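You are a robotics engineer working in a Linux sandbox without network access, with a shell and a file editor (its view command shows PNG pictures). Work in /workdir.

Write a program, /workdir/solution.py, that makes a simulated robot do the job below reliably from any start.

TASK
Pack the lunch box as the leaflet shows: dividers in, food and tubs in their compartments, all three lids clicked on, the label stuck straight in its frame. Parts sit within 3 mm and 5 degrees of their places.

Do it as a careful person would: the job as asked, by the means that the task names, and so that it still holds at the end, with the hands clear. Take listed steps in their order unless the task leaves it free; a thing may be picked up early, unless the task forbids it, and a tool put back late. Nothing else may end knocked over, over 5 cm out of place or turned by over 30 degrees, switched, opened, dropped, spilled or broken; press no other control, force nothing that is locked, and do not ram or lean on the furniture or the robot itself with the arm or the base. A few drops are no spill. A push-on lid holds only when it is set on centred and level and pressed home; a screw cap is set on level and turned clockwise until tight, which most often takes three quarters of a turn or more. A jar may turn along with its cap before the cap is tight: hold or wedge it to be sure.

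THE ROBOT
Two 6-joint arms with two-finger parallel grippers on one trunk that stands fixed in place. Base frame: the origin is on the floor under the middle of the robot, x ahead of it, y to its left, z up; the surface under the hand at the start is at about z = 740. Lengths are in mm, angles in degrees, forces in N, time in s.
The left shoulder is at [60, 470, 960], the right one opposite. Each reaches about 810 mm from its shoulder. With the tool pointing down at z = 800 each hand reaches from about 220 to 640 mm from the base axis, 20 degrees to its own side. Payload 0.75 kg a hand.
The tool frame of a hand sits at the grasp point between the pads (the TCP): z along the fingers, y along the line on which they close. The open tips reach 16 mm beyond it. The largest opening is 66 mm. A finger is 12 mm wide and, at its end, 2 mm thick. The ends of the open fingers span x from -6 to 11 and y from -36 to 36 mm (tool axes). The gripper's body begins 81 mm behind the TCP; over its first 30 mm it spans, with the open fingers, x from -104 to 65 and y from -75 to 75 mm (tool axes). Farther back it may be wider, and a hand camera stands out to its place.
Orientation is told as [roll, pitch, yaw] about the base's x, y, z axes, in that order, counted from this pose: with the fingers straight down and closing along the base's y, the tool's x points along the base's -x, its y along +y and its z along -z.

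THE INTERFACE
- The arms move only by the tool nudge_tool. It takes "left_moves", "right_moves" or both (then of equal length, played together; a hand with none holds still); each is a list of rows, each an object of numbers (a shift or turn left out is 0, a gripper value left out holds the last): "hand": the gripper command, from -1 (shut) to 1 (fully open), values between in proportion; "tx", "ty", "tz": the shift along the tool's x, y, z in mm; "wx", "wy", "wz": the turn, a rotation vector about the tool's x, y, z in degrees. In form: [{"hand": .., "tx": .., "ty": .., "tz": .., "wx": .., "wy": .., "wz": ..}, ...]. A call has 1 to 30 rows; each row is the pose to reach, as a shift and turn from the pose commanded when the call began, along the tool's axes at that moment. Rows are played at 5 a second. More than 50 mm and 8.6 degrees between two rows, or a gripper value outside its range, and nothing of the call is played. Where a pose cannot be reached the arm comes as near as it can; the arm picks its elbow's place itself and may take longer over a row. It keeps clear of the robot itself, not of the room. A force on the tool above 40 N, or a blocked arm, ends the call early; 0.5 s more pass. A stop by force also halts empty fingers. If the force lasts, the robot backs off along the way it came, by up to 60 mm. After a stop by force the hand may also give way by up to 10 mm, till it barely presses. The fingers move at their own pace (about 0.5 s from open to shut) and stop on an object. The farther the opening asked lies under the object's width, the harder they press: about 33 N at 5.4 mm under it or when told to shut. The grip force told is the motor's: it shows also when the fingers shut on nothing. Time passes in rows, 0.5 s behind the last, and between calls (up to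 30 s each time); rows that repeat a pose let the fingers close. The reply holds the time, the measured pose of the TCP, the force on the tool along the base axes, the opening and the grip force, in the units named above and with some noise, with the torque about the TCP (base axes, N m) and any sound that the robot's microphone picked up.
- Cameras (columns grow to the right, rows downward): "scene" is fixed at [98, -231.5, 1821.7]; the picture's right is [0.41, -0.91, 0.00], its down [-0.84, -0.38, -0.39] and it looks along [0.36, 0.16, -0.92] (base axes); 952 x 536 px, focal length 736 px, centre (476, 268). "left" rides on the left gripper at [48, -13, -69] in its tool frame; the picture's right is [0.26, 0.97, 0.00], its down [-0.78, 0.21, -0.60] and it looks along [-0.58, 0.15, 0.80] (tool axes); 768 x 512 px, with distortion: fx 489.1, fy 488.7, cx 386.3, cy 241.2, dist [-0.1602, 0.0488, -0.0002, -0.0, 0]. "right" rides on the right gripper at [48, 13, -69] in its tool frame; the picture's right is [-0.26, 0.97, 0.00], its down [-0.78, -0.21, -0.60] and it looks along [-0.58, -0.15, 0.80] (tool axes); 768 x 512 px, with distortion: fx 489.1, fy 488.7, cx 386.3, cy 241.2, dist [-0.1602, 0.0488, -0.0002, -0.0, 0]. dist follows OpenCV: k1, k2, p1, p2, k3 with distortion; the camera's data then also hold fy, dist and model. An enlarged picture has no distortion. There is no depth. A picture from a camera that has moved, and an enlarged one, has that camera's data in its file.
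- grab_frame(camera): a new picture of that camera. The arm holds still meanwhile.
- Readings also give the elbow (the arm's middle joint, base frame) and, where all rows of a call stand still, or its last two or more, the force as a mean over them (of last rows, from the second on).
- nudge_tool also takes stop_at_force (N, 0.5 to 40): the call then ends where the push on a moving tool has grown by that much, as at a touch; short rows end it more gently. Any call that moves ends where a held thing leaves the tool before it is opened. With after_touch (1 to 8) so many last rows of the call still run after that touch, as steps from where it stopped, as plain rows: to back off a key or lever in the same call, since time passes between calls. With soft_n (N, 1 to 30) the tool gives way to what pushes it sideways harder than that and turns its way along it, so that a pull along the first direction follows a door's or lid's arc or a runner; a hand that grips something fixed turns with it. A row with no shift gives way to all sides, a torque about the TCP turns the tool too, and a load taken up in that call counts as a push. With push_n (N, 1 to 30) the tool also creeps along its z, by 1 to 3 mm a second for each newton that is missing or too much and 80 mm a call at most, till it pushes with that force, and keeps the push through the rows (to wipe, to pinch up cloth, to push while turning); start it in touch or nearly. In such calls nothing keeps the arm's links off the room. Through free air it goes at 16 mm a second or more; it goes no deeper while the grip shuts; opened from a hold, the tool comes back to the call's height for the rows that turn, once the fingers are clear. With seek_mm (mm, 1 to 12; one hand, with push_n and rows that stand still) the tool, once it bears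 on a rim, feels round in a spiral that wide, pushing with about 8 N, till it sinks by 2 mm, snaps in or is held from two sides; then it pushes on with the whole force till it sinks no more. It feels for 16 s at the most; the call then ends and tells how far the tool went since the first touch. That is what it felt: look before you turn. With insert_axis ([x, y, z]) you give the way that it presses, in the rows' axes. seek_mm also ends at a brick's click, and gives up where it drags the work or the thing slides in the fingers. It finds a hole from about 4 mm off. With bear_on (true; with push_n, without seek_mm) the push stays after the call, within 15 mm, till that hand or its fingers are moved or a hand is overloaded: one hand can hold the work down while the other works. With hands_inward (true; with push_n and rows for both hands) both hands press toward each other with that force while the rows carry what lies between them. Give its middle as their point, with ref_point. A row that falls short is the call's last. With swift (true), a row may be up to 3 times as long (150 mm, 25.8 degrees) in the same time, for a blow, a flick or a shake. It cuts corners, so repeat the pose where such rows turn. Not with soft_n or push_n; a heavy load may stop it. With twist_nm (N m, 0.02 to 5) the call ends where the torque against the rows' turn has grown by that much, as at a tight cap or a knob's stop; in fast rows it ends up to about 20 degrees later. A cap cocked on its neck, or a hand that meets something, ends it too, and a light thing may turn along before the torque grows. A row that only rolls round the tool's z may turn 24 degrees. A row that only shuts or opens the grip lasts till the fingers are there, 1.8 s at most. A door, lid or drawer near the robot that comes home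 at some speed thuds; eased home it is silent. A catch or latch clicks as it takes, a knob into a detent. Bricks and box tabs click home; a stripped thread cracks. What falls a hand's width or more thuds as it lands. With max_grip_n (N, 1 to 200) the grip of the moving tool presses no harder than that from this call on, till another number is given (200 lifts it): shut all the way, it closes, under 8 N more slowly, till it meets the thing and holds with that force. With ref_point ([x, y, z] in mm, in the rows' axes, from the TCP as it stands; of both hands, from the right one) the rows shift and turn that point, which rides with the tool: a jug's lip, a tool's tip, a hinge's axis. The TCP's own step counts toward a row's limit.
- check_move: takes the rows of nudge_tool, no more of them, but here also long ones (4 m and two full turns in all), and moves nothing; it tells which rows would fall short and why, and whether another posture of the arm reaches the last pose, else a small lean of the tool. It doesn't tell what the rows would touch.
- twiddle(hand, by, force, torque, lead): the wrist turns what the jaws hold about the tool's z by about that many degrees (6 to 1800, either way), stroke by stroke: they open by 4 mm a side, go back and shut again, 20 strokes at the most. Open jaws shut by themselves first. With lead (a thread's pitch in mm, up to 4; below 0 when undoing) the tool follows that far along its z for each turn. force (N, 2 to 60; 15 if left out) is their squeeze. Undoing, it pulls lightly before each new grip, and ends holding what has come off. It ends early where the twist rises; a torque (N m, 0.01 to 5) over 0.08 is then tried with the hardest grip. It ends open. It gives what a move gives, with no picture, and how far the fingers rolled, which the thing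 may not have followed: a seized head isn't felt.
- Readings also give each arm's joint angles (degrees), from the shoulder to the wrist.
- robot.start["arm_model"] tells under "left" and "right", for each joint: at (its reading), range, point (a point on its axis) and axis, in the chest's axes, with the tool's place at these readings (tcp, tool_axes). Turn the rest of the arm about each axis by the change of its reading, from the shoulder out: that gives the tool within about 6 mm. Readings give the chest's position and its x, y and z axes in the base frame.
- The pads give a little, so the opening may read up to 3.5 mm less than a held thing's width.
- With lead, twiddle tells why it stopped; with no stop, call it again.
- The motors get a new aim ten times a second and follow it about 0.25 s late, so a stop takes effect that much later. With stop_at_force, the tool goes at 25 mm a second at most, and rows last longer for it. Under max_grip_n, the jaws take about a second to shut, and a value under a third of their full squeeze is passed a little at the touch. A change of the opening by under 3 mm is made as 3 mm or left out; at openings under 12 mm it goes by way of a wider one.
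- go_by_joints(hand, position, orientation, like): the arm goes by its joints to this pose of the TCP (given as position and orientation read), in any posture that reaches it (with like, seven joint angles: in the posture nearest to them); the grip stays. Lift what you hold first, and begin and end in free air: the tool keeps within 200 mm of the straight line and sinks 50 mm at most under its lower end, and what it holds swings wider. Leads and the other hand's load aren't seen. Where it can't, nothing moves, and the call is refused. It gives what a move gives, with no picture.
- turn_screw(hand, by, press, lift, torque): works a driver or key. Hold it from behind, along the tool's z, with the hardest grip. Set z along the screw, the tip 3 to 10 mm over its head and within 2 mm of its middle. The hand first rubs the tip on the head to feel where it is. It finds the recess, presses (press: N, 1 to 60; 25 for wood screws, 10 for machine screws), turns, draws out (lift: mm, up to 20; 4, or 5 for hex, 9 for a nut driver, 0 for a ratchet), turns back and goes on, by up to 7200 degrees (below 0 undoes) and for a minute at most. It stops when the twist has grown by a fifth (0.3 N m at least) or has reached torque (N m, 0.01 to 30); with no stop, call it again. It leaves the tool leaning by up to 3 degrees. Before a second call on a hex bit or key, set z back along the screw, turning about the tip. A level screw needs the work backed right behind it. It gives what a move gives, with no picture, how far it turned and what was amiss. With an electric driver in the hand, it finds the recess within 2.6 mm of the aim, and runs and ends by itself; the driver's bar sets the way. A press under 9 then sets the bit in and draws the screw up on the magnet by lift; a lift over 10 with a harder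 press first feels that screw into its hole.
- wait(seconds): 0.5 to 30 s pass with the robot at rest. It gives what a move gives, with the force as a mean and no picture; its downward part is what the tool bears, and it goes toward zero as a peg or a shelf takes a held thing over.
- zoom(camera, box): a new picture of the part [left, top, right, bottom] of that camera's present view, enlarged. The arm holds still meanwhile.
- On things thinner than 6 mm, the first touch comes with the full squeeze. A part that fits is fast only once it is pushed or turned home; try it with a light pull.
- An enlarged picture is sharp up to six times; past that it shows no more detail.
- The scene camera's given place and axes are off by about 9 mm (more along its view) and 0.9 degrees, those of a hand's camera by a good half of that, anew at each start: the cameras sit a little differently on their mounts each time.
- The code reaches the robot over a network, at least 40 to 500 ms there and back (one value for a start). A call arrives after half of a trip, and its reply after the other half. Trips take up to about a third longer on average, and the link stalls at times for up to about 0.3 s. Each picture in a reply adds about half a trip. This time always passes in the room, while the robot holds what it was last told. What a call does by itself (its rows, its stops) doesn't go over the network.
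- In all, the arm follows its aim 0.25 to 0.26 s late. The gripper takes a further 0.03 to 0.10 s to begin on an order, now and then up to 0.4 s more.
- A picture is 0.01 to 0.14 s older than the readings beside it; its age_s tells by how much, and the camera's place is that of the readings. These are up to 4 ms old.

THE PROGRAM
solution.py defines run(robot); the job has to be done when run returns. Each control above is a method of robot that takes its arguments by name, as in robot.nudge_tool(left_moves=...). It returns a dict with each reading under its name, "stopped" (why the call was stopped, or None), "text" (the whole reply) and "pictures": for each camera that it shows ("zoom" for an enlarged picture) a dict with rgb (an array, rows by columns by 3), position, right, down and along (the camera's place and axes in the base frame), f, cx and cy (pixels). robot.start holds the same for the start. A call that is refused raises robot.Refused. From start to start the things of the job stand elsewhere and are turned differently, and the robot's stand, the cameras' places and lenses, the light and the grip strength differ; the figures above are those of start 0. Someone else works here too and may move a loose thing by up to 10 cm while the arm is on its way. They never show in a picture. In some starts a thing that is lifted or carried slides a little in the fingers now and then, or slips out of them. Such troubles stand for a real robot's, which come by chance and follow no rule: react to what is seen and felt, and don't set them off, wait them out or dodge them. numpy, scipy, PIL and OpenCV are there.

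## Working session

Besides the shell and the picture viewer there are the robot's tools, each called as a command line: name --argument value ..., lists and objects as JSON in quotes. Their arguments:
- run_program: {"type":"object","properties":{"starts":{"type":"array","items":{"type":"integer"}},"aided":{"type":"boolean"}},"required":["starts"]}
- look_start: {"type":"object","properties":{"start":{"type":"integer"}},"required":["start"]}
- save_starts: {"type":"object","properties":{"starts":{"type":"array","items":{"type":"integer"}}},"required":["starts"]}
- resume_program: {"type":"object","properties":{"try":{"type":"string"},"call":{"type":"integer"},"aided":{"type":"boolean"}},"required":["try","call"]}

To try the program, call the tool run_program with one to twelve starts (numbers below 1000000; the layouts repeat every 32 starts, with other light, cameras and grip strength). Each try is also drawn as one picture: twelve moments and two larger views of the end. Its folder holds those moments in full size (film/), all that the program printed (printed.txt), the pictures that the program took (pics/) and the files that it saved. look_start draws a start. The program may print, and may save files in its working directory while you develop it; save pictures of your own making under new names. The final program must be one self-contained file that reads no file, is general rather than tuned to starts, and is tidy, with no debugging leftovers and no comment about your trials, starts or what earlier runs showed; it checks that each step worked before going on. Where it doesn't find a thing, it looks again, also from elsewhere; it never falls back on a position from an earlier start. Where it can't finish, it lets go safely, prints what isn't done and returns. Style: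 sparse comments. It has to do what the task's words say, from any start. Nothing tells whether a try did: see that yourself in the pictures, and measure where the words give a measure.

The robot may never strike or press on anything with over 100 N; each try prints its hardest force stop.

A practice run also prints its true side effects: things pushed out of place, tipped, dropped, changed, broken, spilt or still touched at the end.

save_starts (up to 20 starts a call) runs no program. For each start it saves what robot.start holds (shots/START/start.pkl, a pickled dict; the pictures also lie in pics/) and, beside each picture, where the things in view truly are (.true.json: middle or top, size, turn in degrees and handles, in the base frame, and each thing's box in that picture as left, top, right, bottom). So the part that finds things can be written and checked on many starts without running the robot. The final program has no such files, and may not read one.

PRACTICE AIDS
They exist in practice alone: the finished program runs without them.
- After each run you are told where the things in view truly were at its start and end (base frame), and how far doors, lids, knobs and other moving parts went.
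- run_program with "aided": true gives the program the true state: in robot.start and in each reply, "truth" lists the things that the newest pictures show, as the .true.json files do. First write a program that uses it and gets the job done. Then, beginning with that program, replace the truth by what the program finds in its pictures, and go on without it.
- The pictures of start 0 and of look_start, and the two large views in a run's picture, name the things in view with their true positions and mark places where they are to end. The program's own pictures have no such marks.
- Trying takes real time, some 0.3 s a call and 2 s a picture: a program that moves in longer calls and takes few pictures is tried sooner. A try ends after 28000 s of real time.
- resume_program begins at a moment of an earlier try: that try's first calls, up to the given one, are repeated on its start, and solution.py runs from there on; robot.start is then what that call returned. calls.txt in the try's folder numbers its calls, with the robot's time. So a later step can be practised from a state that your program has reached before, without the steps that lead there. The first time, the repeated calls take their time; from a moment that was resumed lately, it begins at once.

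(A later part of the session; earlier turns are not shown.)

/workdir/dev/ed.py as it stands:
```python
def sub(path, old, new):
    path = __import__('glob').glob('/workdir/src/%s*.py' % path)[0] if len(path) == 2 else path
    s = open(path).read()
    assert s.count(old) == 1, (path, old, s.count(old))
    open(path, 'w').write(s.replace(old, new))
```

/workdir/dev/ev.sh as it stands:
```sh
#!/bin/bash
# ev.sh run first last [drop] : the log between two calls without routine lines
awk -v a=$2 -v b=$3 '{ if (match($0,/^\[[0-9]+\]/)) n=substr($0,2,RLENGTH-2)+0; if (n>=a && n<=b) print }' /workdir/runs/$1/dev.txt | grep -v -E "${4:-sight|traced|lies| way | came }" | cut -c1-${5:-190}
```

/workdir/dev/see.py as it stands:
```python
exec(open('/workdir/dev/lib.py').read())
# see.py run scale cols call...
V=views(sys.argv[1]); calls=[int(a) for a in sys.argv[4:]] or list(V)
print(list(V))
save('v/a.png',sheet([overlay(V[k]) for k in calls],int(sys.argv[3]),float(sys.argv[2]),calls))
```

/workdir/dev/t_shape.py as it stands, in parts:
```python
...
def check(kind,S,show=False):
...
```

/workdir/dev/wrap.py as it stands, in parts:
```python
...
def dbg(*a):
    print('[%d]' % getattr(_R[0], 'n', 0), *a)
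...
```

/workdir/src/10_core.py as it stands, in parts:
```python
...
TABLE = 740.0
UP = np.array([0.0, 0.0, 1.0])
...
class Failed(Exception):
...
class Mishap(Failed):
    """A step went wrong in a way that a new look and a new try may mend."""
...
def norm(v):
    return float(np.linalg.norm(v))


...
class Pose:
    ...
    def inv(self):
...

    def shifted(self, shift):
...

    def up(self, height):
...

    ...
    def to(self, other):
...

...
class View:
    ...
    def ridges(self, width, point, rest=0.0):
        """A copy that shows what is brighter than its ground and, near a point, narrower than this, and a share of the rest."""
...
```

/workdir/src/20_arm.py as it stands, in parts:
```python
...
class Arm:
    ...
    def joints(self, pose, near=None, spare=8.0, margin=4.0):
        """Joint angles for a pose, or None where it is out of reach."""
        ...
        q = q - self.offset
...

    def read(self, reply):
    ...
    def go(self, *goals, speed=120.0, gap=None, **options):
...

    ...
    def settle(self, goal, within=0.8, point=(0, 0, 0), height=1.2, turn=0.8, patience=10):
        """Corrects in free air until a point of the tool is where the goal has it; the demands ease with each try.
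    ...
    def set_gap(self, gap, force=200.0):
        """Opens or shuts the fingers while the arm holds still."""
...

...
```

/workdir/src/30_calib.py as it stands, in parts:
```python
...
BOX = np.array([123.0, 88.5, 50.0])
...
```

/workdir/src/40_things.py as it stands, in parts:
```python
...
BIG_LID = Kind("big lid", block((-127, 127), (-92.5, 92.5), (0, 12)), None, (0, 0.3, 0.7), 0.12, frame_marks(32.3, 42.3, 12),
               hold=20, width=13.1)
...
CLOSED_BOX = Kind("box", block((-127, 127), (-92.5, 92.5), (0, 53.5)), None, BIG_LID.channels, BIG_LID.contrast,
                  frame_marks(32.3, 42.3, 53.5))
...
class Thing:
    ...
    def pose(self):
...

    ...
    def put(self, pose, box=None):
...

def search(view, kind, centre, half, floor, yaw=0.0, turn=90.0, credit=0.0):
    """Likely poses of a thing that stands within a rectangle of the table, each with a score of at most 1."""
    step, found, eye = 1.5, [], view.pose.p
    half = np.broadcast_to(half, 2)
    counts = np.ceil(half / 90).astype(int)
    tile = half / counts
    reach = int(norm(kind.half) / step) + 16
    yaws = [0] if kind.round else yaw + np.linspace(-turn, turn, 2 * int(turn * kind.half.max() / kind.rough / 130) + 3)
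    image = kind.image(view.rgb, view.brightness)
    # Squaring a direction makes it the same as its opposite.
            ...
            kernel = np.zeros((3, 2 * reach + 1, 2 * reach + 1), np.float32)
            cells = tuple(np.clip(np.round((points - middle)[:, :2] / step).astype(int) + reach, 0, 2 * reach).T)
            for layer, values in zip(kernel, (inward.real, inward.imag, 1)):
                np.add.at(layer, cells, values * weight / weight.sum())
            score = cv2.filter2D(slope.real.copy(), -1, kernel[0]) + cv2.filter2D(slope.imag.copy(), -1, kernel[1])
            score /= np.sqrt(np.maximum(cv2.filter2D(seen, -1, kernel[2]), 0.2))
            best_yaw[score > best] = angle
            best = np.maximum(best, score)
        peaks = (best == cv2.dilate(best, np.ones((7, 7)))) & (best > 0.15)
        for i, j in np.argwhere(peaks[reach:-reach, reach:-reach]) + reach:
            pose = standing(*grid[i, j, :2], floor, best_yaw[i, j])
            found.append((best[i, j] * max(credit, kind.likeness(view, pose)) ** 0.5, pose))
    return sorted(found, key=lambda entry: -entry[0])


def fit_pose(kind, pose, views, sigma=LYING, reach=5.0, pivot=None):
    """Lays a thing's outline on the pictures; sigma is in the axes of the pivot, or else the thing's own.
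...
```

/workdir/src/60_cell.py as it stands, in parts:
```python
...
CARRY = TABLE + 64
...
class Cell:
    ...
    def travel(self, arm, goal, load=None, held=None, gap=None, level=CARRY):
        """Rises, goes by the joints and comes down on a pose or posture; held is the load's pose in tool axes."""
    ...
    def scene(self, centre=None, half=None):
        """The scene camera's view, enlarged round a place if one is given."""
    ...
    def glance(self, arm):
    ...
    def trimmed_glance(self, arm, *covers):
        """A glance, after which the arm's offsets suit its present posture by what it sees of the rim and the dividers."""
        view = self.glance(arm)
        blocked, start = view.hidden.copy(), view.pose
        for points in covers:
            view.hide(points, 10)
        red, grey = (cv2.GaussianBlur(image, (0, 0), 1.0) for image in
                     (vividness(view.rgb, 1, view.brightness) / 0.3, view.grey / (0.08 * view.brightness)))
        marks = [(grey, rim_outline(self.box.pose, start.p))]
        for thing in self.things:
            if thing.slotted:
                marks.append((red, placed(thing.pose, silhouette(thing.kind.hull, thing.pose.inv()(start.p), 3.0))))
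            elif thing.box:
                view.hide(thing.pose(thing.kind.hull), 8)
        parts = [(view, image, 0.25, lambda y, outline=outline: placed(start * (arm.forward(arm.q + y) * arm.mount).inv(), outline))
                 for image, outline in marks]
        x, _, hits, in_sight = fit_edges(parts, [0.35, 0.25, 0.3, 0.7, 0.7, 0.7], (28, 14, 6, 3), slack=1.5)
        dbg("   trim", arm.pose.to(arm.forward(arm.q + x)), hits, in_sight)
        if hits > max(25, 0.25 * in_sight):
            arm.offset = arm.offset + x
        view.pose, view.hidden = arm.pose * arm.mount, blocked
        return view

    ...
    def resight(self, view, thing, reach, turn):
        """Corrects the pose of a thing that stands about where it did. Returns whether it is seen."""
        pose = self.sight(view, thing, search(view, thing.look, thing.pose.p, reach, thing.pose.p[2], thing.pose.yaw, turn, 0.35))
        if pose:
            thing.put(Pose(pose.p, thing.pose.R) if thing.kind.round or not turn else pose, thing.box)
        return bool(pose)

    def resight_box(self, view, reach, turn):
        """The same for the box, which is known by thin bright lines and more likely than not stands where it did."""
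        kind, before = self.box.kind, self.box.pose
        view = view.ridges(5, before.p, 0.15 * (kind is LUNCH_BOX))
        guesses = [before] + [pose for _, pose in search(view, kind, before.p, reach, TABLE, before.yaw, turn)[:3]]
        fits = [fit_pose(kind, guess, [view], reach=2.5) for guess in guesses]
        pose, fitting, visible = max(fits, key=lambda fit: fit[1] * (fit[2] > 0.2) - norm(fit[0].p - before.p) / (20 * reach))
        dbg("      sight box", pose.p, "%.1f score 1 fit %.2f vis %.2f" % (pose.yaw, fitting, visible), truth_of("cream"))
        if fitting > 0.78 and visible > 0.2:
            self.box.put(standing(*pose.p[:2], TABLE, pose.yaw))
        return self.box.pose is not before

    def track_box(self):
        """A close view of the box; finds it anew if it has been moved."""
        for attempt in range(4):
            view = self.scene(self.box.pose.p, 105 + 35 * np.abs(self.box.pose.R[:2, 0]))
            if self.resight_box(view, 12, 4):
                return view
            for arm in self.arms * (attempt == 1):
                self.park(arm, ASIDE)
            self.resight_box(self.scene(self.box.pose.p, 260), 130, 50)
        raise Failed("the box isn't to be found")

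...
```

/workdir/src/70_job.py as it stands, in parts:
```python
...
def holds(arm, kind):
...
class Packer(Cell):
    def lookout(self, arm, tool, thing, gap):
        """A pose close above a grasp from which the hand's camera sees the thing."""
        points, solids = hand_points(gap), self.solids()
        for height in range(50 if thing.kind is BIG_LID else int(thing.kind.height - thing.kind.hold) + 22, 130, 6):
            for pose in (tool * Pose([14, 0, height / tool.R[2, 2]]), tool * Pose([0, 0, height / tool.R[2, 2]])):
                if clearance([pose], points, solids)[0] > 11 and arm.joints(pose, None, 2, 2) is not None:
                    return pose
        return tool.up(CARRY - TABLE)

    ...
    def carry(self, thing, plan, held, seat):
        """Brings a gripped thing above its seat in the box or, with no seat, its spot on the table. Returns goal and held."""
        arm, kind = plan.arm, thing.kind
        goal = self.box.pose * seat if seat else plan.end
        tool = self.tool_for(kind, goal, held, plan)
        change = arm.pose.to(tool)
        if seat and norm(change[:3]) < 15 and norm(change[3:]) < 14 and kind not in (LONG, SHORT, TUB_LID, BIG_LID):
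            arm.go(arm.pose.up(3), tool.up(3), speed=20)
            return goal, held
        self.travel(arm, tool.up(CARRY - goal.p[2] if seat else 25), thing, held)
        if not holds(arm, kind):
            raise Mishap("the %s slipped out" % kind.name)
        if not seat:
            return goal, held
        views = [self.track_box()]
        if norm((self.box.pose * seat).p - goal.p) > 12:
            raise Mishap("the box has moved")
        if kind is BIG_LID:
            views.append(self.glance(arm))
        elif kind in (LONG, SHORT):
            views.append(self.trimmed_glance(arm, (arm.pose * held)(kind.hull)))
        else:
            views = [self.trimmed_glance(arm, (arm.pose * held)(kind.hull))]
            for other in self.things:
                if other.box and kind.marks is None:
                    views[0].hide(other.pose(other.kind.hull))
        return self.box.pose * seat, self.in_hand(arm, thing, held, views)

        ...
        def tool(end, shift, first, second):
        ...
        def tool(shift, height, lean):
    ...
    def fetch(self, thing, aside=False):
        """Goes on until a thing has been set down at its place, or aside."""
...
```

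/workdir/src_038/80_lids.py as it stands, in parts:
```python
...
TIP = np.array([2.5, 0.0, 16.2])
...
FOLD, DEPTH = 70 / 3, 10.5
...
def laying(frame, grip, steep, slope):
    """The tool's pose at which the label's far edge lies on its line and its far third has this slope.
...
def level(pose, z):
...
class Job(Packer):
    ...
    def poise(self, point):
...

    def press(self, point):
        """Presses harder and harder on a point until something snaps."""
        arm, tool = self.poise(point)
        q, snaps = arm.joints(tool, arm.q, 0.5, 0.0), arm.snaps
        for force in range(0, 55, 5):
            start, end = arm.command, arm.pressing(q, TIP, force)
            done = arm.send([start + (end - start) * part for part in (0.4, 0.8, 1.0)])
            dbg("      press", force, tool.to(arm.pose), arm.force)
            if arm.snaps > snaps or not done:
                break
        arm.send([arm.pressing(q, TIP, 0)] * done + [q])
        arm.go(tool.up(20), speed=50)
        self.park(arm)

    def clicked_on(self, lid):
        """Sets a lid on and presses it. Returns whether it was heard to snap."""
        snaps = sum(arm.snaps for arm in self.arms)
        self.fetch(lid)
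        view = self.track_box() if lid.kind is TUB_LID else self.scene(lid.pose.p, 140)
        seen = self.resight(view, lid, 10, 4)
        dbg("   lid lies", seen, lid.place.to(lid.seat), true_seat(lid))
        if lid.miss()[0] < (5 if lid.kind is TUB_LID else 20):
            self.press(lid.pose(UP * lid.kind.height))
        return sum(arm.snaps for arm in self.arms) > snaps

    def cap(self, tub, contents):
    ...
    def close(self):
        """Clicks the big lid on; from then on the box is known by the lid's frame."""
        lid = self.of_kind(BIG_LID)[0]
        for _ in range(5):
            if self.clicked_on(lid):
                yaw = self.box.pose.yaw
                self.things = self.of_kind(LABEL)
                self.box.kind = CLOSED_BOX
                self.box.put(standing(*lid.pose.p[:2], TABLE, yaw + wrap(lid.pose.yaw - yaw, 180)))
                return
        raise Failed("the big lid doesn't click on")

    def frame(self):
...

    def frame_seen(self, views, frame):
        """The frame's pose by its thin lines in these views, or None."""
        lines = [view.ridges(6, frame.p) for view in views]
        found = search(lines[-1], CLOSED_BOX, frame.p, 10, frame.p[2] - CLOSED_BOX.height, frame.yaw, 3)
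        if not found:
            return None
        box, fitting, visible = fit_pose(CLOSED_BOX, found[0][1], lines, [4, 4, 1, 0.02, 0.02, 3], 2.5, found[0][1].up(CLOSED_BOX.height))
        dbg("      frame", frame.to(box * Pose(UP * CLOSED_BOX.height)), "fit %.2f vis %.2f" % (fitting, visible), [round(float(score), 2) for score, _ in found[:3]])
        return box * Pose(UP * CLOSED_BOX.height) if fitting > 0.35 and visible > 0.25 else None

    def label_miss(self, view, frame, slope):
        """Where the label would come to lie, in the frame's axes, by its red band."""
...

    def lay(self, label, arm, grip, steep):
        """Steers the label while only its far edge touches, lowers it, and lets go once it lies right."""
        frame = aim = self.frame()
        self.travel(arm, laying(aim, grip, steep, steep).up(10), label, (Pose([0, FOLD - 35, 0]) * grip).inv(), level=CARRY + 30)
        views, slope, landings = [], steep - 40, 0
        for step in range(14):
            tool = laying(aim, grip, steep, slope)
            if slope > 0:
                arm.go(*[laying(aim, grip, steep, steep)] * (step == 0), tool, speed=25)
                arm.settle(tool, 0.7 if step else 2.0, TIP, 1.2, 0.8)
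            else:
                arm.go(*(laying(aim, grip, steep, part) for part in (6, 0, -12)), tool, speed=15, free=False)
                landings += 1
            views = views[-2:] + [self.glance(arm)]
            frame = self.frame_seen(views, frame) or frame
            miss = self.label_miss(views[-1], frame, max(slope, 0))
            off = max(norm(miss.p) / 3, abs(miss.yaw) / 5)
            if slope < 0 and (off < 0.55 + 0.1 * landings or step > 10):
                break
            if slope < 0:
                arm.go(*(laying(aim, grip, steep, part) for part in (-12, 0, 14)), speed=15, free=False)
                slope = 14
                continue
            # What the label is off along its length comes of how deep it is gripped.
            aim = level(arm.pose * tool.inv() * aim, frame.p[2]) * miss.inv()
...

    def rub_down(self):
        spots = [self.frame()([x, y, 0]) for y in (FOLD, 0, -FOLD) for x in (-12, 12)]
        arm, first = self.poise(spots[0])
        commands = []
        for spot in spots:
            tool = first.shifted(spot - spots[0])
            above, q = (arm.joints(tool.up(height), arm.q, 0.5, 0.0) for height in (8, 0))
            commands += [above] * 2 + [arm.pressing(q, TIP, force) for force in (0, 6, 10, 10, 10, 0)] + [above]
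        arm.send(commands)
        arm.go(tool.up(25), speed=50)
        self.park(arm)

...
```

```bash
cd /workdir && dev/ev.sh 041_start26 745 830 "lies [lscr]|traced|sight [lscrb]" 210 | head -40; tail -12 runs/041_start26/dev.txt | cut -c1-200; python3 dev/see.py 041_start26 0.6 3 696 704 747 753 806 817 | tail -c 200
```

```text
[745]    pinched [ 0.46 -0.92  0.24 -0.17 -0.09  0.06] 0.0 [([649.0, -524.0, 820.0], -106.0, 0)]
[753]       frame [-3.61  6.   -1.25  0.   -0.    4.5 ] fit 0.32 vis 0.26 [0.17, 0.16]
[753]       band [-0.25  7.1   0.  ] -0.1 tilt 13 fit 0.99 vis 0.69 [([407.0, -244.0, 813.0], -111.0, 30)] [([395.0, -237.0, 765.0], -111.0, 0)]
[755]       frame [-5.05 -9.57  1.66 -0.   -0.   -0.11] fit 0.69 vis 0.26 [0.38, 0.38, 0.24]
[755]       band [-9.75  0.54  0.  ] -0.3 tilt 12 fit 1.00 vis 0.68 [([401.0, -243.0, 813.0], -111.0, 29)] [([395.0, -237.0, 765.0], -111.0, 0)]
[758]       frame [2.53 6.13 0.02 0.   0.   0.09] fit 0.71 vis 0.28 [0.37, 0.36, 0.19]
[758]       band [ 6.37 -0.96  0.  ] 0.1 tilt 16 fit 1.00 vis 0.68 [([397.0, -251.0, 814.0], -111.0, 33)] [([395.0, -237.0, 765.0], -111.0, 0)]
[761]       frame [-3.68 -8.64  0.02  0.    0.    0.12] fit 0.79 vis 0.27 [0.38, 0.38, 0.21]
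[761]       band [-8.01 -0.27  0.  ] -0.3 tilt 13 fit 1.00 vis 0.68 [([399.0, -246.0, 813.0], -112.0, 30)] [([395.0, -237.0, 765.0], -111.0, 0)]
[768]       frame [ 0.81  1.98 -0.02  0.    0.    0.02] fit 0.73 vis 0.27 [0.31, 0.2]
[768]       band [ 2.84 -0.07  0.  ] -0.3 tilt 15 fit 1.00 vis 0.68 [([396.0, -255.0, 814.0], -111.0, 32)] [([395.0, -237.0, 765.0], -111.0, 0)]
[773]       frame [ 1.65  4.43  0.06 -0.    0.   -0.06] fit 0.74 vis 0.31 [0.36, 0.35]
[773]       band [5.6  0.19 0.  ] 0.3 tilt 15 fit 0.96 vis 0.68 [([399.0, -253.0, 815.0], -111.0, 33)] [([395.0, -237.0, 765.0], -111.0, 0)]
[783]       frame [-0.42 -1.2  -0.05  0.    0.   -0.02] fit 0.79 vis 0.29 [0.38, 0.38, 0.2]
[783]       band [-1.6  -0.54  0.  ] -0.6 tilt 14 fit 1.00 vis 0.68 [([399.0, -247.0, 814.0], -112.0, 31)] [([395.0, -237.0, 765.0], -111.0, 0)]
[787]       frame [-4.03 -9.98  0.02 -0.    0.   -0.19] fit 0.83 vis 0.27 [0.38, 0.38, 0.18]
[787]       band [-10.94  -0.17   0.  ] 0.5 tilt 13 fit 1.00 vis 0.68 [([399.0, -249.0, 814.0], -111.0, 32)] [([395.0, -237.0, 765.0], -111.0, 0)]
[794]       frame [ 2.06  5.    0.03 -0.   -0.    0.08] fit 0.82 vis 0.29 [0.28, 0.27]
[794]       band [ 4.52 -0.2   0.  ] -0.7 tilt 16 fit 1.00 vis 0.67 [([395.0, -258.0, 814.0], -112.0, 32)] [([395.0, -237.0, 765.0], -111.0, 0)]
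[800]       frame [ 0.94  2.17 -0.09 -0.   -0.   -0.24] fit 0.73 vis 0.30 [0.32, 0.32]
[800]       band [ 1.83 -1.1   0.  ] 0.1 tilt 12 fit 1.00 vis 0.66 [([396.0, -254.0, 814.0], -112.0, 31)] [([395.0, -237.0, 765.0], -111.0, 0)]
[805]       frame [-0.01  0.02 -0.02  0.    0.    0.14] fit 0.72 vis 0.30 [0.35, 0.34, 0.2]
[805]       band [-0.23  0.09  0.  ] -0.6 tilt 14 fit 1.00 vis 0.67 [([397.0, -252.0, 814.0], -112.0, 31)] [([395.0, -237.0, 765.0], -111.0, 0)]
[807]       frame [-0.01 -0.29 -0.18  0.   -0.    0.04] fit 0.68 vis 0.32 [0.2]
[807]       band [ 2.11 -0.46  0.  ] -0.4 tilt 1 fit 1.00 vis 0.66 [([394.0, -254.0, 805.0], -112.0, 1)] [([395.0, -237.0, 765.0], -111.0, 0)]
[823]       frame [ 0.15 -0.02 -0.4  -0.   -0.   -0.  ] fit 0.80 vis 1.00 [0.66]
[823]       band [15.77 -0.81  0.  ] -0.2 tilt 1 fit 1.00 vis 1.00 [([389.0, -252.0, 795.0], -111.0, 2)] [([395.0, -237.0, 765.0], -111.0, 0)]
FAILED the label doesn't lie straight in its frame
Traceback (most recent call last):
  File "solution.py", line 2177, in run
    c.stick()
    ~~~~~~~^^
  File "solution.py", line 2104, in stick
    raise Failed("the label doesn't lie straight in its frame")
<run_path>.Failed: the label doesn't lie straight in its frame
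real 2201 s, cpu 187 s, sim 1514.3
[823]       sight box [ 392.97 -239.97  740.  ] -112.2 score 1.00 fit 0.80 vis 1.00 like 1.00 [([395.0, -237.0, 765.0], -111.0, 0)]
[823]       frame [ 0.15 -0.02 -0.4  -0.   -0.   -0.  ] fit 0.80 vis 1.00 [0.66]
[823]       band [15.77 -0.81  0.  ] -0.2 tilt 1 fit 1.00 vis 1.00 [([389.0, -252.0, 795.0], -111.0, 2)] [([395.0, -237.0, 765.0], -111.0, 0)]
FAILED the label doesn't lie straight in its frame
Traceback (most recent call last):
  File "solution.py", line 2177, in run
    c.stick()
    ~~~~~~~^^
  File "solution.py", line 2104, in stick
    raise Failed("the label doesn't lie straight in its frame")
<run_path>.Failed: the label doesn't lie straight in its frame
real 2201 s, cpu 187 s, sim 1514.3
649, 668, 681, 682, 684, 686, 687, 688, 690, 692, 693, 694, 696, 701, 702, 703, 704, 716, 733, 734, 738, 743, 745, 753, 755, 758, 761, 768, 773, 783, 787, 794, 800, 805, 807, 817, 818, 819, 822, 823]Traceback (most recent call last):
  File "/workdir/dev/see.py", line 5, in <module>
    save('v/a.png',sheet([overlay(V[k]) for k in calls],int(sys.argv[3]),float(sys.argv[2]),calls))
                                  ~^^^
  File "<string>", line 65, in __getitem__
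KeyError: 747
```

```bash
cd /workdir && python3 dev/see.py 041_start26 0.62 3 696 704 753 755 807 823 >/dev/null
```

```text
(no output)
```

View /workdir/v/a.png

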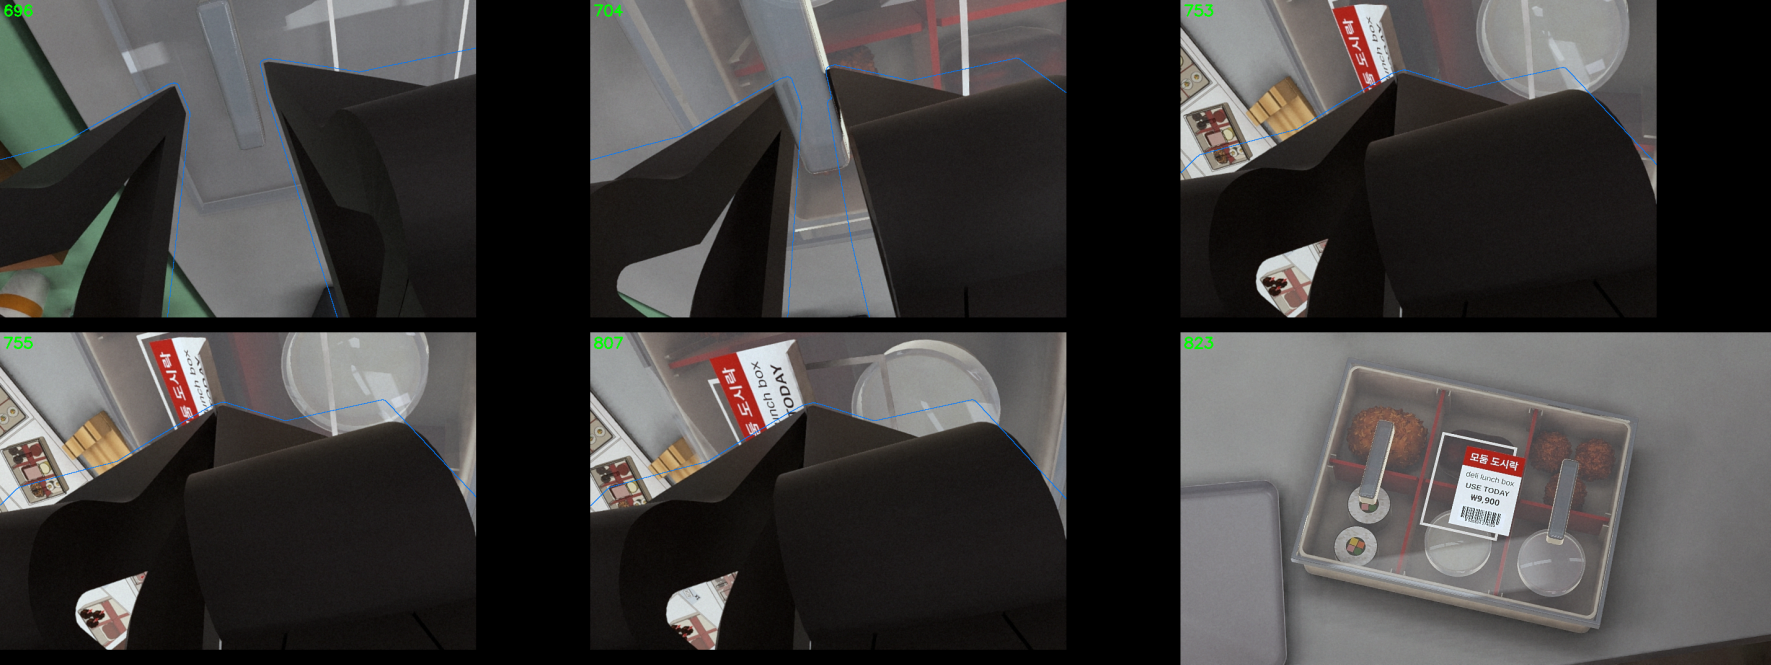

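```bash
cd /workdir && cat > /tmp/e1.py <<'EOF'
exec(open('dev/ed.py').read())
sub('40', '''def search(view, kind, centre, half, floor, yaw=0.0, turn=90.0, credit=0.0):
    """Likely poses of a thing that stands within a rectangle of the table, each with a score of at most 1."""''',
'''def search(view, kind, centre, half, floor, yaw=0.0, turn=90.0, expected=False):
    """Likely poses of a thing that stands within a rectangle of the table, each with a score of at most 1.

    Where the thing is expected, its colour counts for less and nearness to the middle for a little.
    """''')
sub('40', '''        peaks = (best ==''', '''        best -= 0.05 * expected * (((grid - middle)[..., :2] / tile) ** 2).sum(-1)
        peaks = (best ==''')
sub('40', "max(credit, kind.likeness", "max(0.35 * expected, kind.likeness")
sub('60', "thing.pose.yaw, turn, 0.35))", "thing.pose.yaw, turn, True))")
sub('70', "range(50 if thing.kind is BIG_LID", "range(80 if thing.kind is BIG_LID")
sub('70', '''        self.travel(arm, tool.up(CARRY - goal.p[2] if seat else 25), thing, held)
        if not holds(arm, kind):
            raise Mishap("the %s slipped out" % kind.name)
        if not seat:
            return goal, held
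        views = [self.track_box()]
        if norm((self.box.pose * seat).p - goal.p) > 12:
            raise Mishap("the box has moved")
        if kind is BIG_LID:
''', '''        above = tool.up(CARRY - goal.p[2] if seat else 25)
        self.travel(arm, above, thing, held)
        if not holds(arm, kind):
            raise Mishap("the %s slipped out" % kind.name)
        if not seat:
            return goal, held
        views = [self.box_view()]
        # Under the big lid the rim shows too poorly for more than a check.
        if not self.resight_box(views[0], 12, 4, 0.55 if kind is BIG_LID else 0.78):
            self.track_box()
        if norm((self.box.pose * seat).p - goal.p) > 12:
            raise Mishap("the box has moved")
        if norm(arm.pose.p - above.p) > 40:
            self.travel(arm, above, thing, held)
            views = [self.box_view()]
        if kind is BIG_LID:
''')
sub('60', '''    def resight_box(self, view, reach, turn):''', '''    def resight_box(self, view, reach, turn, enough=0.78):''')
sub('60', '''        return self.box.pose is not before

    def track_box(self):''', '''        return fitting > enough and visible > 0.2

    def box_view(self):
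        return self.scene(self.box.pose.p, 105 + 35 * np.abs(self.box.pose.R[:2, 0]))

    def track_box(self):''')
sub('60', "            view = self.scene(self.box.pose.p, 105 + 35 * np.abs(self.box.pose.R[:2, 0]))\n", "            view = self.box_view()\n")
sub('80', '''    def frame_seen(self, views, frame):
        """The frame's pose by its thin lines in these views, or None."""
        lines = [view.ridges(6, frame.p) for view in views]
        found = search(lines[-1], CLOSED_BOX, frame.p, 10, frame.p[2] - CLOSED_BOX.height, frame.yaw, 3)
        if not found:
            return None
        box, fitting, visible = fit_pose(CLOSED_BOX, found[0][1], lines, [4, 4, 1, 0.02, 0.02, 3], 2.5, found[0][1].up(CLOSED_BOX.height))
        dbg("      frame", frame.to(box * Pose(UP * CLOSED_BOX.height)), "fit %.2f vis %.2f" % (fitting, visible), [round(float(score), 2) for score, _ in found[:3]])
        return box * Pose(UP * CLOSED_BOX.height) if fitting > 0.35 and visible > 0.25 else None
''', '''    def frame_seen(self, views, frame, reach=0):
        """The frame's pose by its thin lines in these views, or None."""
        lines, top = [view.ridges(6, frame.p) for view in views], Pose(UP * CLOSED_BOX.height)
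        box = frame * top.inv()
        if reach:
            box = (search(lines[0], CLOSED_BOX, box.p, reach, box.p[2], box.yaw, 3, True) + [(0, box)])[0][1]
        box, fitting, visible = fit_pose(CLOSED_BOX, box, lines, [2, 2, 1, 0.02, 0.02, 2], 2.5, box * top)
        dbg("      frame", (frame.inv() * box * top).p, "%.1f fit %.2f vis %.2f" % ((frame.inv() * box).yaw, fitting, visible))
        return box * top if fitting > 0.5 and visible > 0.2 else None
''')
sub('80', '''        frame = aim = self.frame()
        self.travel(arm, laying(aim, grip, steep, steep).up(10), label, (Pose([0, FOLD - 35, 0]) * grip).inv(), level=CARRY + 30)
        views, slope, landings = [], steep - 40, 0
''', '''        over = laying(self.frame(), grip, steep, steep).up(12)
        self.travel(arm, over, label, (Pose([0, FOLD - 35, 0]) * grip).inv(), level=CARRY + 30)
        # From lower down the frame's sides are out of sight, so this view stays in use.
        overview = self.glance(arm)
        frame = aim = self.frame_seen([overview], self.frame(), 12)
        if not frame:
            raise Mishap("the frame isn't where it was")
        slope, landings = steep - 40, 0
''')
sub('80', '''            views = views[-2:] + [self.glance(arm)]
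            frame = self.frame_seen(views, frame) or frame
            miss = self.label_miss(views[-1], frame, max(slope, 0))
''', '''            view = self.glance(arm)
            frame = self.frame_seen([overview, view], frame) or frame
            miss = self.label_miss(view, frame, max(slope, 0))
''')
EOF
python3 /tmp/e1.py; grep -h -E "frame \[|band \[" runs/041_start{11,18,2,21,31}/dev.txt | cut -c1-110 | head -60
```

```text
[604]       frame [ 1.8  -8.55  0.2   0.   -0.    0.02] fit 0.93 vis 0.32 [0.45, 0.45, 0.15]
[604]       band [-11.32   3.54   0.  ] 0.5 tilt 15 fit 1.00 vis 0.72 [([438.0, -213.0, 814.0], -75.0, 34)] [(
[607]       frame [-2.19  9.03 -0.08  0.    0.    0.11] fit 0.83 vis 0.44 [0.45, 0.39, 0.39]
[607]       band [8.58 0.2  0.  ] 0.3 tilt 12 fit 1.00 vis 0.72 [([437.0, -224.0, 813.0], -75.0, 32)] [([426.0
[611]       frame [ 0.21 -1.04 -0.04 -0.   -0.    0.02] fit 0.75 vis 0.41 [0.45, 0.45, 0.33]
[611]       band [-1.25  0.42  0.  ] 0.3 tilt 13 fit 1.00 vis 0.72 [([435.0, -215.0, 814.0], -76.0, 34)] [([42
[619]       frame [-0.22  1.09 -0.1   0.   -0.    0.03] fit 0.88 vis 0.45 [0.46, 0.44]
[619]       band [1.27 1.01 0.  ] -0.1 tilt 12 fit 1.00 vis 0.73 [([436.0, -217.0, 813.0], -76.0, 33)] [([426.
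[622]       frame [-0.04  0.09  0.   -0.    0.   -0.13] fit 0.96 vis 0.39 [0.46, 0.45, 0.34]
[622]       band [-0.8   0.19  0.  ] 0.2 tilt 13 fit 1.00 vis 0.73 [([434.0, -215.0, 813.0], -76.0, 31)] [([42
[624]       frame [ 0.01  0.11  0.1  -0.    0.   -0.08] fit 0.93 vis 0.42 [0.51, 0.37]
[624]       band [-0.3   1.46  0.  ] 0.1 tilt 1 fit 1.00 vis 0.72 [([433.0, -216.0, 805.0], -76.0, 4)] [([426.
[634]       frame [ 0.14  0.04 -0.7  -0.   -0.    0.01] fit 1.00 vis 1.00 [0.84, 0.52, 0.49]
[634]       band [0.05 0.74 0.  ] 0.5 tilt 0 fit 1.00 vis 1.00 [([427.0, -217.0, 793.0], -76.0, 0)] [([426.0, 
[734]       frame [-0.13 -0.52  0.22  0.   -0.    0.02] fit 0.71 vis 0.34 [0.34, 0.21, 0.2]
[734]       band [-1.72  4.03  0.  ] 0.3 tilt 13 fit 1.00 vis 0.73 [([464.0, -177.0, 812.0], -88.0, 30)] [([45
[744]       frame [-0.16 -0.05  0.04  0.   -0.   -0.04] fit 0.81 vis 0.38 [0.43]
[744]       band [0.81 0.51 0.  ] -0.1 tilt 12 fit 1.00 vis 0.73 [([460.0, -180.0, 812.0], -89.0, 30)] [([453.
[746]       frame [ 0.14 -0.19 -0.21  0.   -0.01 -0.03] fit 0.81 vis 0.43 [0.47]
[746]       band [ 1.81 -0.11  0.  ] -0.2 tilt 0 fit 1.00 vis 0.74 [([458.0, -181.0, 804.0], -89.0, 0)] [([453
[761]       frame [ 0.29  0.09 -1.13  0.   -0.    0.01] fit 1.00 vis 1.00 [0.83, 0.5, 0.43]
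[761]       band [ 1.86 -0.23  0.  ] 0.1 tilt 1 fit 1.00 vis 1.00 [([452.0, -181.0, 793.0], -88.0, 0)] [([452.
[683]       frame [ 0.38  0.6   0.28  0.   -0.    0.01] fit 0.83 vis 0.52 [0.5, 0.26, 0.22]
[683]       band [-2.92  1.69  0.  ] -0.1 tilt 16 fit 1.00 vis 0.72 [([365.0, -169.0, 813.0], -87.0, 31)] [([3
[689]       frame [-0.16 -0.12  0.1   0.   -0.    0.07] fit 0.83 vis 0.56 [0.51, 0.36]
[689]       band [0.82 0.52 0.  ] -0.2 tilt 14 fit 1.00 vis 0.70 [([364.0, -173.0, 812.0], -87.0, 32)] [([356.
[691]       frame [-0.05 -0.02  0.12 -0.    0.   -0.02] fit 0.83 vis 0.57 [0.55, 0.27, 0.21]
[691]       band [1.5  2.98 0.  ] -1.0 tilt 4 fit 1.00 vis 0.73 [([364.0, -174.0, 804.0], -87.0, 1)] [([356.0,
[698]       frame [-2.15 -0.57  1.67 -0.   -0.   -0.01] fit 0.53 vis 0.58 [0.49, 0.35]
[698]       band [0.03 0.93 0.  ] 0.1 tilt 15 fit 1.00 vis 0.70 [([364.0, -172.0, 812.0], -87.0, 31)] [([354.0
[700]       frame [ 0.4  -0.52 -1.55 -0.    0.01 -0.02] fit 0.54 vis 0.58 [0.5, 0.28, 0.21]
[700]       band [-1.66  3.49  0.  ] -1.0 tilt 4 fit 0.99 vis 0.73 [([362.0, -172.0, 805.0], -87.0, 2)] [([354
[705]       frame [-2.79 -0.67  2.13 -0.   -0.01  0.02] fit 0.52 vis 0.56 [0.47, 0.29]
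[705]       band [-1.03  1.55  0.  ] -0.0 tilt 16 fit 1.00 vis 0.68 [([363.0, -172.0, 813.0], -87.0, 32)] [([3
[712]       frame [-8.98 -3.06  6.19 -0.    0.   -0.19] fit 0.60 vis 0.52 [0.47, 0.25]
[712]       band [0.85 2.36 0.  ] 1.3 tilt 15 fit 1.00 vis 0.65 [([362.0, -174.0, 812.0], -86.0, 31)] [([352.0
[717]       frame [-0.15 -0.05 -0.03  0.   -0.    0.02] fit 0.63 vis 0.52 [0.52, 0.31, 0.3]
[717]       band [ 0.24 -3.94  0.  ] 0.8 tilt 14 fit 1.00 vis 0.65 [([355.0, -174.0, 811.0], -87.0, 30)] [([35
[723]       frame [-1.14 -0.16  0.39 -0.    0.   -0.01] fit 0.67 vis 0.54 [0.52, 0.31, 0.2]
[723]       band [0.44 0.92 0.  ] -0.1 tilt 11 fit 1.00 vis 0.65 [([359.0, -175.0, 810.0], -88.0, 25)] [([352.
[725]       frame [-1.95 -0.49  1.42  0.   -0.    0.03] fit 0.54 vis 0.55 [0.53, 0.32, 0.21]
[725]       band [ 0.41 -0.25  0.  ] 0.9 tilt 4 fit 1.00 vis 0.64 [([358.0, -173.0, 803.0], -87.0, 0)] [([352.
[734]       frame [ 0.22 -0.05 -1.24 -0.   -0.    0.  ] fit 1.00 vis 1.00 [0.83, 0.52, 0.34]
[734]       band [-1.39  0.48  0.  ] -0.3 tilt 0 fit 1.00 vis 1.00 [([353.0, -174.0, 793.0], -87.0, 0)] [([352
[633]       frame [-1.46  0.58 -0.16  0.   -0.    0.05] fit 0.88 vis 0.43 [0.45]
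[633]       band [2.88 0.43 0.  ] 0.4 tilt 14 fit 0.99 vis 0.75 [([379.0, -223.0, 812.0], 6.0, 30)] [([377.0, 
[635]       frame [ 0.08 -0.01  0.11 -0.    0.    0.  ] fit 0.88 vis 0.44 [0.45, 0.25]
[635]       band [0.37 0.46 0.  ] 0.3 tilt 11 fit 0.99 vis 0.75 [([376.0, -224.0, 811.0], 5.0, 28)] [([377.0, 
[637]       frame [-0.08 -0.01 -0.04  0.01 -0.01  0.01] fit 0.85 vis 0.42 [0.39]
[637]       band [-1.29 -0.1   0.  ] -0.2 tilt 1 fit 0.99 vis 0.78 [([375.0, -226.0, 803.0], 5.0, 0)] [([377.0
[650]       frame [ 0.25  0.14 -0.76  0.    0.   -0.01] fit 0.99 vis 1.00 [0.87, 0.55, 0.47]
[650]       band [-1.56  0.03  0.  ] -0.4 tilt 0 fit 1.00 vis 1.00 [([375.0, -231.0, 793.0], 5.0, 0)] [([377.0
[665]       frame [-0.45  1.63  1.2   0.   -0.    0.1 ] fit 0.99 vis 0.58 [0.6, 0.35, 0.23]
[665]       band [3.35 0.5  0.  ] -0.3 tilt 28 fit 0.96 vis 0.98 [([323.0, -43.0, 818.0], -91.0, 43)] [([311.0
[671]       frame [-0.08  0.08 -0.11  0.   -0.    0.05] fit 0.91 vis 0.58 [0.5, 0.29]
[671]       band [-1.08 -0.17  0.  ] 0.1 tilt 16 fit 1.00 vis 1.00 [([320.0, -39.0, 814.0], -91.0, 35)] [([311
[676]       frame [ 0.01 -0.04  0.1   0.   -0.   -0.03] fit 0.89 vis 0.57 [0.56, 0.39, 0.3]
[676]       band [-0.68  1.28  0.  ] 0.0 tilt 13 fit 1.00 vis 1.00 [([322.0, -39.0, 814.0], -91.0, 35)] [([311
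[680]       frame [-0.08  0.15 -0.14 -0.    0.   -0.02] fit 0.85 vis 0.56 [0.48, 0.3]
[680]       band [-0.05  0.98  0.  ] 0.1 tilt 11 fit 1.00 vis 1.00 [([321.0, -40.0, 813.0], -91.0, 33)] [([311
```

```bash
cd /workdir && python3 - <<'EOF'
s=open('src/80_lids.py').read()
a=s.index('    def lay(self'); b=s.index('    def rub_down')
new='''    def steer(self, arm, grip, steep, overview, frame, creep):
        """Steers the label while only its far edge touches. Returns the frame to aim at and the true grip."""
        aim, slope = frame, steep - 40
        arm.go(laying(aim, grip, steep, steep), speed=25)
        for step in range(8):
            tool = laying(aim, grip, steep, slope)
            arm.go(tool, speed=25)
            arm.settle(tool, 0.7 if step else 2.0, TIP, 1.2, 0.8)
            view = self.glance(arm)
            frame = self.frame_seen([overview, view], frame) or frame
            miss = self.label_miss(view, frame, slope).shifted([0, creep, 0])
            # What the label is off along its length comes of how deep it is gripped.
            aim = level(arm.pose * tool.inv() * aim, frame.p[2]) * miss.inv()
            deeper = np.array([0, (frame.inv() * aim).p[1], 0])
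            aim, grip = aim * Pose(-deeper), grip.shifted(deeper)
            if slope < 18 and norm(miss.p) < 1.1 and abs(miss.yaw) < 1.7:
                break
            slope = 14
        return aim, grip

    def lay(self, label, arm, grip, steep):
        """Lowers the label into its frame and lets go if it lies right; else peels it off again."""
        creep = 0.0
        for landing in range(4):
            self.travel(arm, laying(self.frame(), grip, steep, steep).up(12), label,
                        (Pose([0, FOLD - 35, 0]) * grip).inv(), level=CARRY + 30 * (landing == 0))
            # From lower down the frame's sides are out of sight, so this view stays in use.
            overview = self.glance(arm)
            frame = self.frame_seen([overview], self.frame(), 12)
            if not frame:
                raise Mishap("the frame isn't where it was")
            aim, grip = self.steer(arm, grip, steep, overview, frame, creep)
            tools = [laying(aim, grip, steep, slope) for slope in (steep, 14, 6, 0, -12, -90)]
            arm.go(*tools[2:], speed=15, free=False)
            view = self.glance(arm)
            miss = self.label_miss(view, self.frame_seen([overview, view], frame) or frame, 0)
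            if max(norm(miss.p) / 3, abs(miss.yaw) / 5) < 0.73 + 0.07 * landing:
                break
            creep += 0.7 * miss.p[1]
            arm.go(*tools[-2::-1], speed=15, free=False)
        else:
            raise Mishap("the label doesn't come to lie straight")
        arm.set_gap(8)
        away = tools[-1].shifted(aim.R @ [0, -9, 0]) * Pose([0, 0, -12])
        arm.go(away, away.up(25), speed=20)
        label.put(self.frame(), self.box)

'''
open('src/80_lids.py','w').write(s[:a]+new+s[b:])
exec(open('dev/ed.py').read())
sub('80', '''    def press(self, point):
        """Presses harder and harder on a point until something snaps."""
        arm, tool = self.poise(point)
        q, snaps = arm.joints(tool, arm.q, 0.5, 0.0), arm.snaps
        for force in range(0, 55, 5):
''', '''    def snaps(self):
        return sum(arm.snaps for arm in self.arms)

    def press(self, point, most):
        """Presses harder and harder on a point until something snaps."""
        arm, tool = self.poise(point)
        q, snaps = arm.joints(tool, arm.q, 0.5, 0.0), arm.snaps
        for force in range(0, most + 1, 5):
''')
sub('80', '''        snaps = sum(arm.snaps for arm in self.arms)
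        self.fetch(lid)''', '''        snaps = self.snaps()
        self.fetch(lid)''')
sub('80', '''            self.press(lid.pose(UP * lid.kind.height))
        return sum(arm.snaps for arm in self.arms) > snaps
''', '''            self.press(lid.pose(UP * lid.kind.height), 15 if self.snaps() > snaps else 50)
        return self.snaps() > snaps
''')
sub('80', '''                return
        raise Failed("the big lid doesn't click on")''', '''                return
            lid.put(lid.pose.up(TABLE + BOX[2] - 2.5 - lid.pose.p[2]), self.box)
        raise Failed("the big lid doesn't click on")''')
EOF
grep -h -E "heard: snap|press [0-9]+|lid lies" runs/041_start{11,18,2,21,31}/dev.txt | cut -c1-100 | awk '/lid lies/{print; next} /snap/{s=1; printf "   SNAP "; next} s{print; s=0}' ; dev/ev.sh 041_start31 495 545
```

```text
[489]    lid lies True [ 0.    0.15  0.    0.    0.   30.  ] ('true', array([-0.6, -0.4,  0. ]), -86
   SNAP [497]       press 20 [ 0.34 -0.95 -1.4  -0.07 -0.06  0.03] [-0.7 -0.7 19.8]
[536]    lid lies True [ -0.23  -0.08   0.01  -0.    -0.   -59.99] ('true', array([-1.5, -0.4,  0. ]
   SNAP [544]       press 25 [-0.28 -1.49 -1.57 -0.03 -0.02 -0.16] [-0.4  0.3 24. ]
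[570]    lid lies True [-0.39 -0.45  0.31 -0.08  0.01  0.38] 
   SNAP [579]       press 25 [-0.98  0.82 -0.59  0.32  0.08 -0.21] [-1.2 -0.5 25.3]
[579]    lid lies True [   0.7    -2.22   -0.06   -0.     -0.   -105.06] ('true', array([ 0.2, -1.9,
   SNAP [591]       press 25 [-1.04  0.22 -1.85 -0.22 -0.01 -0.01] [ 0.2  0.7 26. ]
[654]    lid lies True [ 0.48 -2.04 -0.58  0.01  0.   15.22] ('true', array([-0.7, -2. ,  0. ]), -74
   SNAP [663]       press 15 [-0.51 -0.06 -0.59 -0.18  0.04  0.19] [ 2.7  2.6 17.9]
[700]    lid lies True [ 2.07 -1.33  0.   -0.03 -0.01  0.08] 
   SNAP [710]       press 25 [ 1.35  0.2  -0.73 -0.2  -0.37  0.1 ] [-1.7 -1.4 25.4]
[495]    lid lies True [ 10.54  -6.47   0.01  -0.     0.   -15.  ] ('true', array([11. , -7.1,  2. ]
[557]    lid lies True [ 0.72 -1.07 -0.    0.   -0.   30.  ] ('true', array([ 0.2, -1.2, -0. ]), -12
   SNAP [566]       press 15 [-0.29 -0.62 -0.92 -0.16 -0.04  0.35] [-1.   0.7 17.5]
[610]    lid lies True [ 0.98  0.83 -0.09  0.01 -0.01 90.11] ('true', array([ 0.2, -0.3,  0. ]), -76
   SNAP [620]       press 20 [-0.27 -0.01 -1.05 -0.01 -0.02 -0.11] [ 1.5  2.8 19.2]
[646]    lid lies True [-2.84  3.88 -0.   -0.02  0.   -0.39] 
   SNAP [658]       press 25 [ 1.22  1.42  0.24 -0.03 -0.32  0.14] [ 1.3  0.3 24.9]
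[504]    lid lies True [  0.14  -0.2   -0.     0.    -0.   -45.  ] ('true', array([-0.2, -0.3,  0. ]
   SNAP [511]       press 15 [-1.7  -1.19 -1.27 -0.15  0.18  0.14] [-0.2  0.5 17.7]
[563]    lid lies True [-0.21 -0.41  0.   -0.    0.   -0.  ] ('true', array([-0.9,  0.2,  0. ]), 15,
   SNAP [573]       press 25 [-1.34  0.98 -1.84 -0.    0.15  0.28] [ 1.7  1.9 24.1]
[600]    lid lies True [   4.32    0.31    0.01   -0.19   -0.09 -179.61] 
   SNAP [609]       press 15 [ 0.71  0.57 -0.08 -0.16 -0.32  0.07] [ 2.9  3.2 20.1]
[448]    lid lies True [-2.16 -1.7   0.   -0.   -0.   30.  ] ('true', array([-3.3, -2.1,  0. ]), 38,
   SNAP [456]       press 15 [-1.7   0.1   0.19  0.05 -0.08 -0.01] [-1.3 -1.8 19. ]
[499]    lid lies True [-0.74 -1.55 -0.01 -0.   -0.   15.  ] ('true', array([-1.1, -2.6,  2. ]), 31,
[596]    lid lies True [-2.37  1.28 -0.21 -0.01 -0.01 15.12] ('true', array([-3.1,  0.8,  0. ]), 30,
   SNAP [602]       press 10 [-1.39 -0.94 -0.18  0.04 -0.17  0.41] [ 1.4  1.2 15.8]
[633]    lid lies True [ 5.79 -0.86  0.   -0.02 -0.   -0.29] 
   SNAP [641]       press 15 [-0.82 -0.31  0.92  0.02  0.04  0.24] [-2.3 -3.5 22.1]
[505]       press 0 [-0.06  0.67  3.27  0.07 -0.29  0.2 ] [-0.7 -0.9 12.7]
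[506]       press 5 [ 0.07  0.97  3.18  0.21 -0.26  0.19] [-0.9 -1.8 16.1]
[507]       press 10 [ 0.18  1.08  3.2   0.27 -0.18  0.29] [-0.2  0.8 20.6]
[508]       press 15 [ 0.39  1.17  3.2   0.35 -0.24  0.29] [ 1.   1.5 25.7]
[509]       press 20 [ 0.39  1.07  3.2   0.35 -0.24  0.09] [-1.5 -2.2 27.2]
[510]       press 25 [ 0.29  0.97  3.2   0.34 -0.24  0.09] [-0.6 -1.3 32.1]
[511]       press 30 [ 0.29  1.07  3.1   0.35 -0.24  0.19] [-0.2  1.3 37.5]
   <call 512 t=993.3> stopped in row 3 (right hand): the force on the tool passed its limit at 42 N (the readings are from after the stop); the commanded pose is now the measured one []
[512]       press 35 [ 0.56  0.77  3.68  0.21 -0.26  0.1 ] [-0.4 -3.1  2.9]
== checkpoint 515 t 1001.1
[516] tub lid left relay cost 12.6 lean 20 [486.  70. 740.] [ 64.89  60.37  44.99  17.89  65.81 -65.48] [ 37.99  53.3   65.42  20.29  52.09 -66.91]
[519]    trim [-0.21 -0.43  0.33  0.18 -0.24  0.06] 67 107
[528]       lower [ 1.02 -0.59  0.28 -0.13  0.27 -0.02] [-6.1 13.3  2.7]
[534]    grip [ 1.99 -0.54 -1.18 -0.73  0.44  0.45] width 55.2 force 10.6
[536]       lower [-1.25 -0.39 -0.63 -0.19  0.32  0.04] [-9.1  6.9  4.5]
[536]    release [-1.25 -0.39  0.87 -0.19  0.32  0.04] [-9.1  6.9  4.5]
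== checkpoint 540 t 1047.0
[540] sauce tub right boxed cost 6.4 lean 4 [ 274.38 -115.04  743.91] [ 61.13  30.82 102.5   -2.8   46.78 -25.77] [ 60.95  30.27 103.64  -2.8   46.26 -25.94]
[542]    trim [ 1.41 -2.51 -0.47 -0.35  0.05 -0.14] 30 126
[545]       lower [-1.07 -2.24 -1.81 -0.12 -0.1   0.13] [0.1 0.9 3.5]
```

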